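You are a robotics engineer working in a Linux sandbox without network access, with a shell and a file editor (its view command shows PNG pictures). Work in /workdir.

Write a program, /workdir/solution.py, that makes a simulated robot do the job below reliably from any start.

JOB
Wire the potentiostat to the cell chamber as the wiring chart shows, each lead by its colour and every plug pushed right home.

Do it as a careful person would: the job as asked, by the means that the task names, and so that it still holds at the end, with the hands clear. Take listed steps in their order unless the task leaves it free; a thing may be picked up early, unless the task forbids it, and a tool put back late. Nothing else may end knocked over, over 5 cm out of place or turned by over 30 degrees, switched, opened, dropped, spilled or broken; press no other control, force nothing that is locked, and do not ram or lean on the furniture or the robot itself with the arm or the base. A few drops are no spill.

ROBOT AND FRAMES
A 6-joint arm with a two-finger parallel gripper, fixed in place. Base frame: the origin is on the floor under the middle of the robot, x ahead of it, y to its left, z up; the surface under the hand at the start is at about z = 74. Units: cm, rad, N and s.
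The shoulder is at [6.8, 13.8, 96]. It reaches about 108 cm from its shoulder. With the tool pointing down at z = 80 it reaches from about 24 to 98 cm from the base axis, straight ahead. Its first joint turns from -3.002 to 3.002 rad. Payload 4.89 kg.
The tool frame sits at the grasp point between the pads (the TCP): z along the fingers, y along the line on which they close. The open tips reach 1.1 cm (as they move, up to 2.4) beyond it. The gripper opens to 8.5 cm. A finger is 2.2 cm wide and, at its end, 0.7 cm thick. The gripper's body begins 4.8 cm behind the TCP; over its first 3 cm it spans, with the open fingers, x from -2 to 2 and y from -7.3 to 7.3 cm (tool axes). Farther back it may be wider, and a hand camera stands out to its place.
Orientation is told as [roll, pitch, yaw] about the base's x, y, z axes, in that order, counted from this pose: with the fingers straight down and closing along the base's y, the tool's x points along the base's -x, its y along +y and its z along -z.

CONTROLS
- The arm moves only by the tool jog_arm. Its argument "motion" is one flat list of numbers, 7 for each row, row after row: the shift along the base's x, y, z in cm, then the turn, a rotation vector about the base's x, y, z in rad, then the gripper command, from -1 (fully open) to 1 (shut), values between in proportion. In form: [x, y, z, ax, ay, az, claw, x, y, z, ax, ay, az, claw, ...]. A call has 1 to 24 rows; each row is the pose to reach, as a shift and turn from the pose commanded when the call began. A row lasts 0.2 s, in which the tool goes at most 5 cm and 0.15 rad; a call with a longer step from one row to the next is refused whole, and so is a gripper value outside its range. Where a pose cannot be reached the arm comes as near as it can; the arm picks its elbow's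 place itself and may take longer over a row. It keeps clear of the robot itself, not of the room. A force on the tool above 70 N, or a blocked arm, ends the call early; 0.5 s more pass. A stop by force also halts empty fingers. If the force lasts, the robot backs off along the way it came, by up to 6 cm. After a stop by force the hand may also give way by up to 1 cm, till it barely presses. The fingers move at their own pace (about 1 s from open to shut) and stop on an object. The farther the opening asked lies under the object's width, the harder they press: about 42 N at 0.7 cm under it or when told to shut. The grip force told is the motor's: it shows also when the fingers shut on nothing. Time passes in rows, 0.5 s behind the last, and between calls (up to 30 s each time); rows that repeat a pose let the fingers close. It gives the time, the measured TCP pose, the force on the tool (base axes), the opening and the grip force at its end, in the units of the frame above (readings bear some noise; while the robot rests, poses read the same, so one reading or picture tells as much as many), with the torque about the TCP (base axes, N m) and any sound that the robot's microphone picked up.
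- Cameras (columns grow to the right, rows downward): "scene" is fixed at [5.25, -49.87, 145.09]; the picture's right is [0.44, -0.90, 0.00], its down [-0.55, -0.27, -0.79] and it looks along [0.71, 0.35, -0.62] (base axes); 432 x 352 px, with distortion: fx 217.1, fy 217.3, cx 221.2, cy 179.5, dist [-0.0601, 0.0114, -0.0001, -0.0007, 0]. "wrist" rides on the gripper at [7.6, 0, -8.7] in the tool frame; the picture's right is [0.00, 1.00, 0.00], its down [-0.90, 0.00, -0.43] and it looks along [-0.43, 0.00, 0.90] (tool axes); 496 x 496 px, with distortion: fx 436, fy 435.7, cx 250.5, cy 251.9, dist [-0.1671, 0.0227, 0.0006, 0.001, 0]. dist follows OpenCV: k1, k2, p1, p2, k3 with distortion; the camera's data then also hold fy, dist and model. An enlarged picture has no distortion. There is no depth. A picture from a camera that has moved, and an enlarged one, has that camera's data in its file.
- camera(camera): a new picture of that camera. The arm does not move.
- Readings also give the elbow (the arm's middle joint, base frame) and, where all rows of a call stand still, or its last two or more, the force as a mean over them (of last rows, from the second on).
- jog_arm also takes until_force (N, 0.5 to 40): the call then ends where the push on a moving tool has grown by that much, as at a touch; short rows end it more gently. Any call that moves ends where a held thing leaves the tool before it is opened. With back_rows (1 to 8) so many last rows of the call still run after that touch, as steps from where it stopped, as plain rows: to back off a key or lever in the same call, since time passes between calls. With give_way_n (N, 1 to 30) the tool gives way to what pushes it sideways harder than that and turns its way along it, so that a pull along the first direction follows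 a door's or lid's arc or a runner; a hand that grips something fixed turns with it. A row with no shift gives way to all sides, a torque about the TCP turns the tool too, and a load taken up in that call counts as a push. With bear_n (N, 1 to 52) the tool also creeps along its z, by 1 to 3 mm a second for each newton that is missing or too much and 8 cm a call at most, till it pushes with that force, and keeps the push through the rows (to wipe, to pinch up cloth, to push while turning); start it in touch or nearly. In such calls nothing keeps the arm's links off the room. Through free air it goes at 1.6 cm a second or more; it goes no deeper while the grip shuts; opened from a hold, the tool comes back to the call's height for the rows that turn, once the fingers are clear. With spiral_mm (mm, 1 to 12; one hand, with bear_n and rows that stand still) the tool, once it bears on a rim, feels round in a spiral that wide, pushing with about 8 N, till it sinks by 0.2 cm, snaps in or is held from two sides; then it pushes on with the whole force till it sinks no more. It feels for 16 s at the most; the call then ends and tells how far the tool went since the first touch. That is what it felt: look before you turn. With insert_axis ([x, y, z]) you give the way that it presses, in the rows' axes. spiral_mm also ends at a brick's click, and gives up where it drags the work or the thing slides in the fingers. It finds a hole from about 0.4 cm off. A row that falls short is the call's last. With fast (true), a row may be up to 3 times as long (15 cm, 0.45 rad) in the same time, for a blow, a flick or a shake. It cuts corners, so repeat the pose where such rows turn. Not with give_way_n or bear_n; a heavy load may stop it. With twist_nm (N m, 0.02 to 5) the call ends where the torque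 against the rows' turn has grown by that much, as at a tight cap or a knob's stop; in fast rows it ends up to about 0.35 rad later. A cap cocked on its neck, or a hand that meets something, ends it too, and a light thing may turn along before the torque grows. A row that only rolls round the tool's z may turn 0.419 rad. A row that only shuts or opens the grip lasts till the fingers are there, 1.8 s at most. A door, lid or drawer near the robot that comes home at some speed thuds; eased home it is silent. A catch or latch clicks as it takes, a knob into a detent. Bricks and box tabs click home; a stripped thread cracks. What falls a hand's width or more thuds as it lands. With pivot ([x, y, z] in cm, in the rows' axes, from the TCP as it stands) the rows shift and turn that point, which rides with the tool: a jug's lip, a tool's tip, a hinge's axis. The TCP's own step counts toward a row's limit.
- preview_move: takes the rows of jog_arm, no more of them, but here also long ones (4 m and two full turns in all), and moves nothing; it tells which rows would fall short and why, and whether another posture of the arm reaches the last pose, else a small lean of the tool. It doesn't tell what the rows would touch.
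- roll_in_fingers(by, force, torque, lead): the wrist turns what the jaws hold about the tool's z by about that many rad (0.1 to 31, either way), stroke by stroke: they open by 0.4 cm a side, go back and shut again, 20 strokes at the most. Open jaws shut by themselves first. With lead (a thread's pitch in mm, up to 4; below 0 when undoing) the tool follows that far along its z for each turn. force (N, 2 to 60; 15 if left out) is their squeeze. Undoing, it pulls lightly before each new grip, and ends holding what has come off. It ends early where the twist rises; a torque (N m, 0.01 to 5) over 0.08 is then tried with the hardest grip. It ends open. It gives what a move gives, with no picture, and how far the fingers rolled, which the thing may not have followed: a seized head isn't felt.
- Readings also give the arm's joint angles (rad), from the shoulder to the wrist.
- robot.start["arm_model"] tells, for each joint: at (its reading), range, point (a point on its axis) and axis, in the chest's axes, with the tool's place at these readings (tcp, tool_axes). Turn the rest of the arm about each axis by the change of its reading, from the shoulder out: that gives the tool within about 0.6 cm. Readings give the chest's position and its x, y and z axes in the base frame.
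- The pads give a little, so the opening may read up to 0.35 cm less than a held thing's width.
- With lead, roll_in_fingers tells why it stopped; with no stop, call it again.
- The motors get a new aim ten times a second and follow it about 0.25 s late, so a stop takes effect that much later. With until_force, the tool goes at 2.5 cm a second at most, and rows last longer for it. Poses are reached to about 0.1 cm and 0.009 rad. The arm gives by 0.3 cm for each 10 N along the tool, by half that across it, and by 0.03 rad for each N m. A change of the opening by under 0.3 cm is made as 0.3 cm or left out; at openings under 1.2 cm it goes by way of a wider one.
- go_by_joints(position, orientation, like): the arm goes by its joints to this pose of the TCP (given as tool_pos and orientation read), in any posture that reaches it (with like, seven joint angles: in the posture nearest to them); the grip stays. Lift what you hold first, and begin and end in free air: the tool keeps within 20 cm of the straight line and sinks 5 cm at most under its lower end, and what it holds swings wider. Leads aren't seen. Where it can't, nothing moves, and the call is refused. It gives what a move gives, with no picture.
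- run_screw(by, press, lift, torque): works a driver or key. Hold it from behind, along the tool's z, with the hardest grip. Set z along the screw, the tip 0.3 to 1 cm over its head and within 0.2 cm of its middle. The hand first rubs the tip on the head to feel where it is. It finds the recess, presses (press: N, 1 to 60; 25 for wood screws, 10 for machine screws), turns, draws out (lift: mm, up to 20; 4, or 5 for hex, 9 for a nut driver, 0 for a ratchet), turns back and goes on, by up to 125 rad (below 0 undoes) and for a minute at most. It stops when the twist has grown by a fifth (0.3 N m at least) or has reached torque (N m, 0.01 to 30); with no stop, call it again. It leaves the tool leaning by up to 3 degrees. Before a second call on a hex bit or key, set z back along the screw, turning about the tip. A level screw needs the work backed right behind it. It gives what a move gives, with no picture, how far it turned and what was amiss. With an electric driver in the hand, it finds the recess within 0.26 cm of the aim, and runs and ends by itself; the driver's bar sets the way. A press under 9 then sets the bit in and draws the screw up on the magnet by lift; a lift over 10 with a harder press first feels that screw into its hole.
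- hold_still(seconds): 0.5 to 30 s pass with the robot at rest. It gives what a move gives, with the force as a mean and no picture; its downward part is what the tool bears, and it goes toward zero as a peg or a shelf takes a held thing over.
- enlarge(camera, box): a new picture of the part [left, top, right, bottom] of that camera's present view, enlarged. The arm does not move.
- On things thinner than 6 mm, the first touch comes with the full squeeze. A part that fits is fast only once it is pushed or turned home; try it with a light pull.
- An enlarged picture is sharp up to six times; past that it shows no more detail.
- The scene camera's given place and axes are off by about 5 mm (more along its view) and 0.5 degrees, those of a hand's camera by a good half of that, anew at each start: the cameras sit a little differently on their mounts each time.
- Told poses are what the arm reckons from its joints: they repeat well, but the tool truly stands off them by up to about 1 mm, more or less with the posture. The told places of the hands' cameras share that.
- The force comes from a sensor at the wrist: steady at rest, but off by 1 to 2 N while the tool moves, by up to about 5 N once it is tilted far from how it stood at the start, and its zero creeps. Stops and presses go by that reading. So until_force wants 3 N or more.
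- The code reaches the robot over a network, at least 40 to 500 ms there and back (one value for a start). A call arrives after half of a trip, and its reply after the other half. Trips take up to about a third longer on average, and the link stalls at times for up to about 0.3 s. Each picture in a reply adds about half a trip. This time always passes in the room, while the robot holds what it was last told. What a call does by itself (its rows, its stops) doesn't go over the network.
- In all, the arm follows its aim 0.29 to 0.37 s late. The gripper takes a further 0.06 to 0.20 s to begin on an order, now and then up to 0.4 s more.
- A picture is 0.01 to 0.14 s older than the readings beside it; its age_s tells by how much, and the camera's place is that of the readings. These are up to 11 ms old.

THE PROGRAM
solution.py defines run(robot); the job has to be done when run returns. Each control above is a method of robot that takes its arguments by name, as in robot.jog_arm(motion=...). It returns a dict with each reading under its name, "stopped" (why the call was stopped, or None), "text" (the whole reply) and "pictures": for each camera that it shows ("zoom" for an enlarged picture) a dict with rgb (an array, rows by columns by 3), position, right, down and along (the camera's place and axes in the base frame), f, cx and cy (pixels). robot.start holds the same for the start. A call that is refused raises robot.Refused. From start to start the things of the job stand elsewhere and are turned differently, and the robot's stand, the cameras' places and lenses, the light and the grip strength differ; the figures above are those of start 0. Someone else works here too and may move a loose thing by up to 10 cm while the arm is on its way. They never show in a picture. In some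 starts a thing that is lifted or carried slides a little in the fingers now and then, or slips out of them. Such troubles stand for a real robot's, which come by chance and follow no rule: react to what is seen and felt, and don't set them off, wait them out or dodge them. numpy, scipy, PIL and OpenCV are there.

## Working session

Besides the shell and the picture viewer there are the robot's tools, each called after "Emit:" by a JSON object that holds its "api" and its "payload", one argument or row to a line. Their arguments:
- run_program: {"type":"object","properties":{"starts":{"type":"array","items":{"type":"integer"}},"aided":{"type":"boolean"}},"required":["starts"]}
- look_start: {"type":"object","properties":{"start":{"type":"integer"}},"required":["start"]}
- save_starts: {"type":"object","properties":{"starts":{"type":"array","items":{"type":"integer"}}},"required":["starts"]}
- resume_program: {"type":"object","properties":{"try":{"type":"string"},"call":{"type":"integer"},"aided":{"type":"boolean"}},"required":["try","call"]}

Start 0 reads:
clock: 0.0
tool_pos: [55.1, 10.38, 109.66]
orientation: [0.0, -0.002, 0.0]
force: [0.0, 0.0, 0.0]
torque: [0.0, 0.0, 0.0]
gripper_width: 8.52
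grasp_force: 0.1
joint angles: [-0.063, -0.014, 0.0, 1.703, 1.691, 1.571, -0.063]
elbow: [5.41, 0.68, 138.49]
chest position: [-0.01, 0.01, 95.99]
chest axes: [[1.0, 0.0, 0.0], [0.0, 1.0, 0.0], [0.0, 0.0, 1.0]]
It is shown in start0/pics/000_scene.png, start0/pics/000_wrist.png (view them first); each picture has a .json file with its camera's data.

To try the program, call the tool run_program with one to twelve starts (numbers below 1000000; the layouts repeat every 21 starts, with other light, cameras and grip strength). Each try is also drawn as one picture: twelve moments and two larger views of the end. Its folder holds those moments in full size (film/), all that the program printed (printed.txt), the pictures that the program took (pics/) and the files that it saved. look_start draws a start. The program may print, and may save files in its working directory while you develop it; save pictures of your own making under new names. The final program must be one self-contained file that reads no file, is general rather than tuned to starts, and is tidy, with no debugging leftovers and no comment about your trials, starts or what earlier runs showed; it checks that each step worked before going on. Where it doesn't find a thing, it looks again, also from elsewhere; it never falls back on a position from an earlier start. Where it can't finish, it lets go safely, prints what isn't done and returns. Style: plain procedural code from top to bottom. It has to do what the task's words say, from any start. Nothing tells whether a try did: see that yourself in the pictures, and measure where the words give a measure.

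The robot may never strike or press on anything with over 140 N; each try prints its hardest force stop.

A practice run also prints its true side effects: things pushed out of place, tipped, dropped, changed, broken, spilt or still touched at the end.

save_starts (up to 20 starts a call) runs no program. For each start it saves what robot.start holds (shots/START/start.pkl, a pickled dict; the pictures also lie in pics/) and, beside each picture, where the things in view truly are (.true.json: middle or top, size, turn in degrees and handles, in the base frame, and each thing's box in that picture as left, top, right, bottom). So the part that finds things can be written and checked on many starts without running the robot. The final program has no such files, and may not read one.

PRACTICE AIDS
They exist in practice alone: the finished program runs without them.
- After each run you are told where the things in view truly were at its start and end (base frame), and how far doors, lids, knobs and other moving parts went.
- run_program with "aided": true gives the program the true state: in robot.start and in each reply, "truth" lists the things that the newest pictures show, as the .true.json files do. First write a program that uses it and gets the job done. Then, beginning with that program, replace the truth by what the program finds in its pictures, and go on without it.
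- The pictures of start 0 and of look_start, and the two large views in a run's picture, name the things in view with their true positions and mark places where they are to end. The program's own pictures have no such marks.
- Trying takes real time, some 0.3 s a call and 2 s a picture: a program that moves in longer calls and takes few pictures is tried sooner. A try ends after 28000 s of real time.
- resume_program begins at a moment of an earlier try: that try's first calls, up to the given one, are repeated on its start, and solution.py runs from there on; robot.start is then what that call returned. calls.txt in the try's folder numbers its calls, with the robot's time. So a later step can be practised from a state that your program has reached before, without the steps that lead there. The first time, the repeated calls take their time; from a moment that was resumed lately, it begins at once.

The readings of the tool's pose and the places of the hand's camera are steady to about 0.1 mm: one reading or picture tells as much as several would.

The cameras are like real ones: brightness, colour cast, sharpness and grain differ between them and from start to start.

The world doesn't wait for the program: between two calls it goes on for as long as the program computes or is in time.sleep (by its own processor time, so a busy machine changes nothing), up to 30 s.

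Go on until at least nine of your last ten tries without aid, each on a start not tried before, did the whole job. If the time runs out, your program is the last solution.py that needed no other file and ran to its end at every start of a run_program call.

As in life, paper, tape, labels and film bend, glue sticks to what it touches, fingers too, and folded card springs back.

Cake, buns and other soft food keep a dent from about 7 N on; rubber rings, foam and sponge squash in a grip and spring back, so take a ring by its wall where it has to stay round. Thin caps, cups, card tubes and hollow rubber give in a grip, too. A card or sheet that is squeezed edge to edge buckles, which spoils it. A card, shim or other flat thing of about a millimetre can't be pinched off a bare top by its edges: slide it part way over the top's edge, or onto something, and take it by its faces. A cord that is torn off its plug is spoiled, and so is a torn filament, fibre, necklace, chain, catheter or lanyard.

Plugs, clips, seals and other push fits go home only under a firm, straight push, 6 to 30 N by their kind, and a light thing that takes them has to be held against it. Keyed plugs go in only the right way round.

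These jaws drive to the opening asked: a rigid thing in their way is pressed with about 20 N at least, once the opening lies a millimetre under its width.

```bash
cd /workdir; ls -laR . | head -50; cat start0/pics/*.json; nproc; free -g; python3 -V
```

```text
.:
total 16
drwxr-xr-x  4 agent agent 4096 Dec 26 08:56 .
drwxr-xr-x 22 root  root  4096 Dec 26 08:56 ..
drwxr-xr-x  2 agent agent 4096 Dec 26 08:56 pics
drwxr-xr-x  3 agent agent 4096 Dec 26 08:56 start0

./pics:
total 8
drwxr-xr-x 2 agent agent 4096 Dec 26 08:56 .
drwxr-xr-x 4 agent agent 4096 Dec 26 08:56 ..

./start0:
total 12
drwxr-xr-x 3 agent agent 4096 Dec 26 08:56 .
drwxr-xr-x 4 agent agent 4096 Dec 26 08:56 ..
drwxr-xr-x 2 agent agent 4096 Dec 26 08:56 pics

./start0/pics:
total 612
drwxr-xr-x 2 agent agent   4096 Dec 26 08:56 .
drwxr-xr-x 3 agent agent   4096 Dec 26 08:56 ..
-rw-r--r-- 1 agent agent    273 Jan  1  1970 000_scene.json
-rw-r--r-- 1 agent agent 238849 Jan  1  1970 000_scene.png
-rw-r--r-- 1 agent agent    268 Jan  1  1970 000_wrist.json
-rw-r--r-- 1 agent agent 365162 Jan  1  1970 000_wrist.png
{"position": [5.25, -49.87, 145.09], "right": [0.4434, -0.8963, 0.0], "down": [-0.553, -0.2736, -0.787], "along": [0.7054, 0.349, -0.6169], "f": 217.1, "cx": 221.2, "cy": 179.5, "fy": 217.3, "dist": [-0.0601, 0.0114, -0.0001, -0.0007, 0], "model": "radial", "age_s": 0.036}{"position": [47.45, 10.34, 118.35], "right": [0.0017, 1.0, 0.0], "down": [0.9022, -0.0016, 0.4311], "along": [0.4311, -0.0006, -0.9022], "f": 436.0, "cx": 250.5, "cy": 251.9, "fy": 435.7, "dist": [-0.1671, 0.0227, 0.0006, 0.001, 0], "model": "radial", "age_s": 0.039}2
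               total        used        free      shared  buff/cache   available
Mem:               3           0           3           0           0           3
Swap:              0           0           0
Python 3.13.15
```

View /workdir/start0/pics/000_scene.png

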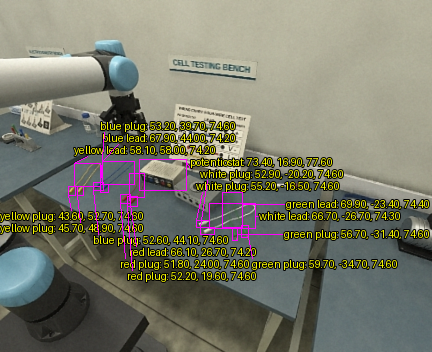

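View /workdir/start0/pics/000_wrist.png

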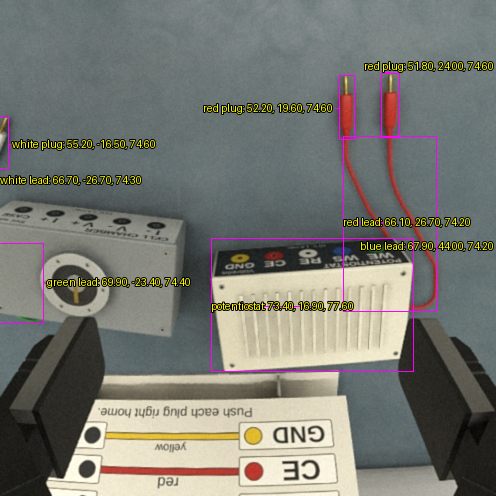

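Emit:
{"api": "save_starts", "payload": {
  "starts": [0,1,2,3,4,5,6,7,8,9,10,11,12,13,14,15,16,17,18,19]
}}

```text
shots/0: start.pkl, pics/000_scene.true.json, pics/000_wrist.true.json
shots/1: start.pkl, pics/000_scene.true.json, pics/000_wrist.true.json
shots/2: start.pkl, pics/000_scene.true.json, pics/000_wrist.true.json
shots/3: start.pkl, pics/000_scene.true.json, pics/000_wrist.true.json
shots/4: start.pkl, pics/000_scene.true.json, pics/000_wrist.true.json
shots/5: start.pkl, pics/000_scene.true.json, pics/000_wrist.true.json
shots/6: start.pkl, pics/000_scene.true.json, pics/000_wrist.true.json
shots/7: start.pkl, pics/000_scene.true.json, pics/000_wrist.true.json
shots/8: start.pkl, pics/000_scene.true.json, pics/000_wrist.true.json
shots/9: start.pkl, pics/000_scene.true.json, pics/000_wrist.true.json
shots/10: start.pkl, pics/000_scene.true.json, pics/000_wrist.true.json
shots/11: start.pkl, pics/000_scene.true.json, pics/000_wrist.true.json
shots/12: start.pkl, pics/000_scene.true.json, pics/000_wrist.true.json
shots/13: start.pkl, pics/000_scene.true.json, pics/000_wrist.true.json
shots/14: start.pkl, pics/000_scene.true.json, pics/000_wrist.true.json
shots/15: start.pkl, pics/000_scene.true.json, pics/000_wrist.true.json
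shots/16: start.pkl, pics/000_scene.true.json, pics/000_wrist.true.json
shots/17: start.pkl, pics/000_scene.true.json, pics/000_wrist.true.json
shots/18: start.pkl, pics/000_scene.true.json, pics/000_wrist.true.json
shots/19: start.pkl, pics/000_scene.true.json, pics/000_wrist.true.json
```

Emit:
{"api": "look_start", "payload": {
  "start": 1
}}

```text
clock: 0.0
tool_pos: [51.58, 13.5, 106.51]
orientation: [-0.003, 0.0, -0.004]
force: [0.0, 0.0, 0.0]
torque: [0.0, 0.0, 0.0]
gripper_width: 8.52
grasp_force: 0.1
joint angles: [0.003, -0.066, 0.0, 1.834, 1.77, 1.574, 0.007]
elbow: [3.22, 0.69, 138.4]
chest position: [0.0, -0.0, 95.99]
chest axes: [[1.0, 0.0, 0.0], [0.0, 1.0, 0.0], [0.0, 0.0, 1.0]]
pictures: runs/002_start1/pics/000_scene.png, runs/002_start1/pics/000_wrist.png
```

```bash
cd /workdir; ls shots/0 shots/0/pics; cat shots/0/pics/000_scene.true.json; echo; cat shots/0/pics/000_wrist.true.json; python3 -c "
import pickle
d=pickle.load(open('shots/0/start.pkl','rb'))
for k,v in d.items():
    if k=='pictures':
        for c,p in v.items(): print(c,{a:(b if a!='rgb' else b.shape) for a,b in p.items()})
    else: print(k,v)
"; pip list 2>/dev/null
```

```text
shots/0:
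pics
start.pkl

shots/0/pics:
000_scene.json
000_scene.png
000_scene.true.json
000_wrist.json
000_wrist.png
000_wrist.true.json
{"time_s": 0.0, "things": [{"name": "yellow lead", "centre": [58.1, 58.0, 74.2], "corners": [[66.5, 64.3, 74.2], [46.6, 54.3, 74.6], [48.7, 50.5, 74.6], [68.0, 61.0, 74.2]], "top_z": 74.6, "box": [74, 163, 100, 186]}, {"name": "yellow plug", "centre": [43.6, 52.7, 74.6], "size": [1.2, 1.2, 5.2], "yaw": -62.0, "tilt": 90, "foot_top_z": [74.0, 75.2], "box": [68, 186, 75, 195]}, {"name": "yellow plug", "centre": [45.7, 48.9, 74.6], "size": [1.2, 1.2, 5.2], "yaw": -62.0, "tilt": 90, "foot_top_z": [74.0, 75.2], "box": [77, 186, 83, 195]}, {"name": "blue lead", "centre": [67.9, 44.0, 74.2], "corners": [[77.7, 47.2, 74.2], [55.9, 44.6, 74.6], [56.5, 40.2, 74.6], [78.4, 43.8, 74.2]], "top_z": 74.6, "box": [102, 161, 134, 184]}, {"name": "blue plug", "centre": [52.6, 44.1, 74.6], "size": [1.2, 1.2, 5.2], "yaw": -82.0, "tilt": 90, "foot_top_z": [74.0, 75.2], "box": [93, 182, 103, 190]}, {"name": "blue plug", "centre": [53.2, 39.7, 74.6], "size": [1.2, 1.2, 5.2], "yaw": -82.0, "tilt": 90, "foot_top_z": [74.0, 75.2], "box": [100, 184, 108, 192]}, {"name": "red lead", "centre": [66.1, 26.7, 74.2], "corners": [[75.0, 32.6, 74.2], [55.2, 24.3, 74.6], [55.6, 19.9, 74.6], [76.0, 30.1, 74.2]], "top_z": 74.6, "box": [129, 173, 144, 197]}, {"name": "red plug", "centre": [51.8, 24.0, 74.6], "size": [1.2, 1.2, 5.2], "yaw": -85.0, "tilt": 90, "foot_top_z": [74.0, 75.2], "box": [120, 194, 130, 203]}, {"name": "red plug", "centre": [52.2, 19.6, 74.6], "size": [1.2, 1.2, 5.2], "yaw": -85.0, "tilt": 90, "foot_top_z": [74.0, 75.2], "box": [127, 196, 137, 206]}, {"name": "white lead", "centre": [66.7, -26.7, 74.3], "corners": [[58.1, -18.4, 74.6], [55.8, -22.0, 74.6], [74.8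, -33.4, 74.2], [76.3, -31.2, 74.2]], "top_z": 74.6, "box": [209, 203, 255, 228]}, {"name": "white plug", "centre": [55.2, -16.5, 74.6], "size": [1.2, 1.2, 5.2], "yaw": -124.0, "tilt": 90, "foot_top_z": [74.0, 75.2], "box": [196, 220, 209, 227]}, {"name": "white plug", "centre": [52.9, -20.2, 74.6], "size": [1.2, 1.2, 5.2], "yaw": -122.0, "tilt": 90, "foot_top_z": [74.0, 75.2], "box": [200, 227, 214, 234]}, {"name": "green lead", "centre": [69.9, -23.4, 74.4], "corners": [[76.9, -15.6, 74.2], [59.3, -29.3, 74.8], [62.2, -32.4, 74.6], [78.7, -18.0, 74.2]], "top_z": 74.8, "box": [222, 192, 242, 227]}, {"name": "green plug", "centre": [56.7, -31.4, 74.6], "size": [1.2, 1.2, 5.2], "yaw": -50.0, "tilt": 88, "foot_top_z": [73.9, 75.4], "box": [232, 227, 237, 240]}, {"name": "green plug", "centre": [59.7, -34.7, 74.6], "size": [1.2, 1.2, 5.2], "yaw": -48.0, "tilt": 90, "foot_top_z": [74.0, 75.3], "box": [241, 225, 248, 237]}, {"name": "potentiostat", "centre": [73.4, 16.9, 77.6], "size": [20.0, 12.0, 7.3], "yaw": -85.0, "tilt": 0, "foot_top_z": [74.0, 81.3], "box": [139, 159, 186, 190]}]}
{"time_s": 0.0, "things": [{"name": "yellow lead", "centre": [58.1, 58.0, 74.2], "corners": [[66.5, 64.3, 74.2], [46.6, 54.3, 74.6], [48.7, 50.5, 74.6], [68.0, 61.0, 74.2]], "top_z": 74.6}, {"name": "yellow plug", "centre": [43.6, 52.7, 74.6], "size": [1.2, 1.2, 5.2], "yaw": -62.0, "tilt": 90, "foot_top_z": [74.0, 75.2]}, {"name": "yellow plug", "centre": [45.7, 48.9, 74.6], "size": [1.2, 1.2, 5.2], "yaw": -62.0, "tilt": 90, "foot_top_z": [74.0, 75.2]}, {"name": "blue lead", "centre": [67.9, 44.0, 74.2], "corners": [[77.7, 47.2, 74.2], [55.9, 44.6, 74.6], [56.5, 40.2, 74.6], [78.4, 43.8, 74.2]], "top_z": 74.6, "box": [503, 173, 523, 324]}, {"name": "blue plug", "centre": [52.6, 44.1, 74.6], "size":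 [1.2, 1.2, 5.2], "yaw": -82.0, "tilt": 90, "foot_top_z": [74.0, 75.2]}, {"name": "blue plug", "centre": [53.2, 39.7, 74.6], "size": [1.2, 1.2, 5.2], "yaw": -82.0, "tilt": 90, "foot_top_z": [74.0, 75.2]}, {"name": "red lead", "centre": [66.1, 26.7, 74.2], "corners": [[75.0, 32.6, 74.2], [55.2, 24.3, 74.6], [55.6, 19.9, 74.6], [76.0, 30.1, 74.2]], "top_z": 74.6, "box": [343, 136, 436, 311]}, {"name": "red plug", "centre": [51.8, 24.0, 74.6], "size": [1.2, 1.2, 5.2], "yaw": -85.0, "tilt": 90, "foot_top_z": [74.0, 75.2], "box": [381, 73, 399, 137]}, {"name": "red plug", "centre": [52.2, 19.6, 74.6], "size": [1.2, 1.2, 5.2], "yaw": -85.0, "tilt": 90, "foot_top_z": [74.0, 75.2], "box": [339, 75, 354, 139]}, {"name": "white lead", "centre": [66.7, -26.7, 74.3], "corners": [[58.1, -18.4, 74.6], [55.8, -22.0, 74.6], [74.8, -33.4, 74.2], [76.3, -31.2, 74.2]], "top_z": 74.6, "box": [-21, 167, -11, 195]}, {"name": "white plug", "centre": [55.2, -16.5, 74.6], "size": [1.2, 1.2, 5.2], "yaw": -124.0, "tilt": 90, "foot_top_z": [74.0, 75.2], "box": [-16, 117, 8, 168]}, {"name": "white plug", "centre": [52.9, -20.2, 74.6], "size": [1.2, 1.2, 5.2], "yaw": -122.0, "tilt": 90, "foot_top_z": [74.0, 75.2]}, {"name": "green lead", "centre": [69.9, -23.4, 74.4], "corners": [[76.9, -15.6, 74.2], [59.3, -29.3, 74.8], [62.2, -32.4, 74.6], [78.7, -18.0, 74.2]], "top_z": 74.8, "box": [-22, 243, 43, 323]}, {"name": "green plug", "centre": [56.7, -31.4, 74.6], "size": [1.2, 1.2, 5.2], "yaw": -50.0, "tilt": 88, "foot_top_z": [73.9, 75.4]}, {"name": "green plug", "centre": [59.7, -34.7, 74.6], "size": [1.2, 1.2, 5.2], "yaw": -48.0, "tilt": 90, "foot_top_z": [74.0, 75.3]}, {"name": "potentiostat", "centre": [73.4, 16.9, 77.6], "size": [20.0, 12.0, 7.3], "yaw": -85.0, "tilt": 0, "foot_top_z": [74.0, 81.3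], "box": [211, 238, 413, 371]}]}stopped None
text clock: 0.0
tool_pos: [55.1, 10.38, 109.66]
orientation: [0.0, -0.002, 0.0]
force: [0.0, 0.0, 0.0]
torque: [0.0, 0.0, 0.0]
gripper_width: 8.52
grasp_force: 0.1
joint angles: [-0.063, -0.014, 0.0, 1.703, 1.691, 1.571, -0.063]
elbow: [5.41, 0.68, 138.49]
chest position: [-0.01, 0.01, 95.99]
chest axes: [[1.0, 0.0, 0.0], [0.0, 1.0, 0.0], [0.0, 0.0, 1.0]]
clock 0.0
tool_pos [55.1, 10.38, 109.66]
orientation [0.0, -0.002, 0.0]
force [0.0, 0.0, 0.0]
torque [0.0, 0.0, 0.0]
gripper_width 8.52
grasp_force 0.1
joint angles [-0.063, -0.014, 0.0, 1.703, 1.691, 1.571, -0.063]
elbow [5.41, 0.68, 138.49]
chest position [-0.01, 0.01, 95.99]
chest axes [[1.0, 0.0, 0.0], [0.0, 1.0, 0.0], [0.0, 0.0, 1.0]]
scene {'position': array([  5.25, -49.87, 145.09]), 'right': array([ 0.4434, -0.8963,  0.    ]), 'down': array([-0.553 , -0.2736, -0.787 ]), 'along': array([ 0.7054,  0.349 , -0.6169]), 'f': 217.1, 'cx': 221.2, 'cy': 179.5, 'fy': 217.3, 'dist': array([-0.0601,  0.0114, -0.0001, -0.0007,  0.    ]), 'model': 'radial', 'age_s': 0.036, 'rgb': (352, 432, 3)}
wrist {'position': array([ 47.45,  10.34, 118.35]), 'right': array([0.0017, 1.    , 0.    ]), 'down': array([ 0.9022, -0.0016,  0.4311]), 'along': array([ 4.311e-01, -6.000e-04, -9.022e-01]), 'f': 436.0, 'cx': 250.5, 'cy': 251.9, 'fy': 435.7, 'dist': array([-0.1671,  0.0227,  0.0006,  0.001 ,  0.    ]), 'model': 'radial', 'age_s': 0.039, 'rgb': (496, 496, 3)}
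arm_model {'at': [-0.06248, -0.01414, 0.0, 1.70396, 1.6914, 1.57045, -0.06196], 'range': [[-2.96706, 2.96706], [-1.65806, 1.95477], [0.0, 0.0], [0.03491, 2.86234], [-1.15192, 4.76475], [-2.96706, 2.96706], [-3.05433, 3.05433]], 'point': [[6.0, 0.0, 0.0], [6.86, 13.77, 0.0], [6.86, 13.77, 0.0], [5.44, 0.74, 42.5], [44.29, -1.69, 37.84], [45.08, 10.98, 37.84], [55.08, 10.36, 27.86]], 'axis': [[0.0, 0.0, 1.0], [0.0624, 0.9981, 0.0], [0.0, 0.0, 0.0], [0.0624, 0.9981, 0.0], [-0.0624, -0.9981, 0.0], [-0.9981, 0.0624, -0.0017], [0.0017, 0.0002, -1.0]], 'slides': [False, False, False, False, False, False, False], 'tcp': [55.1, 10.37, 13.66], 'tool_axes': [[-1.0, 0.0004, -0.0017], [0.0004, 1.0, 0.0002], [0.0017, 0.0002, -1.0]]}
```

```bash
cd /workdir; mkdir -p tmp; python3 -c "
from PIL import Image
for cam,(w,h) in (('scene',(432,352)),('wrist',(496,496))):
  for part in range(2):
    im=Image.new('RGB',(w*4,h*3))
    for i in range(10):
        s=part*10+i
        im.paste(Image.open(f'shots/{s}/pics/000_{cam}.png'),((i%4)*w,(i//4)*h))
    im.save(f'tmp/m_{cam}{part}.png')
"
```

```text
(no output)
```

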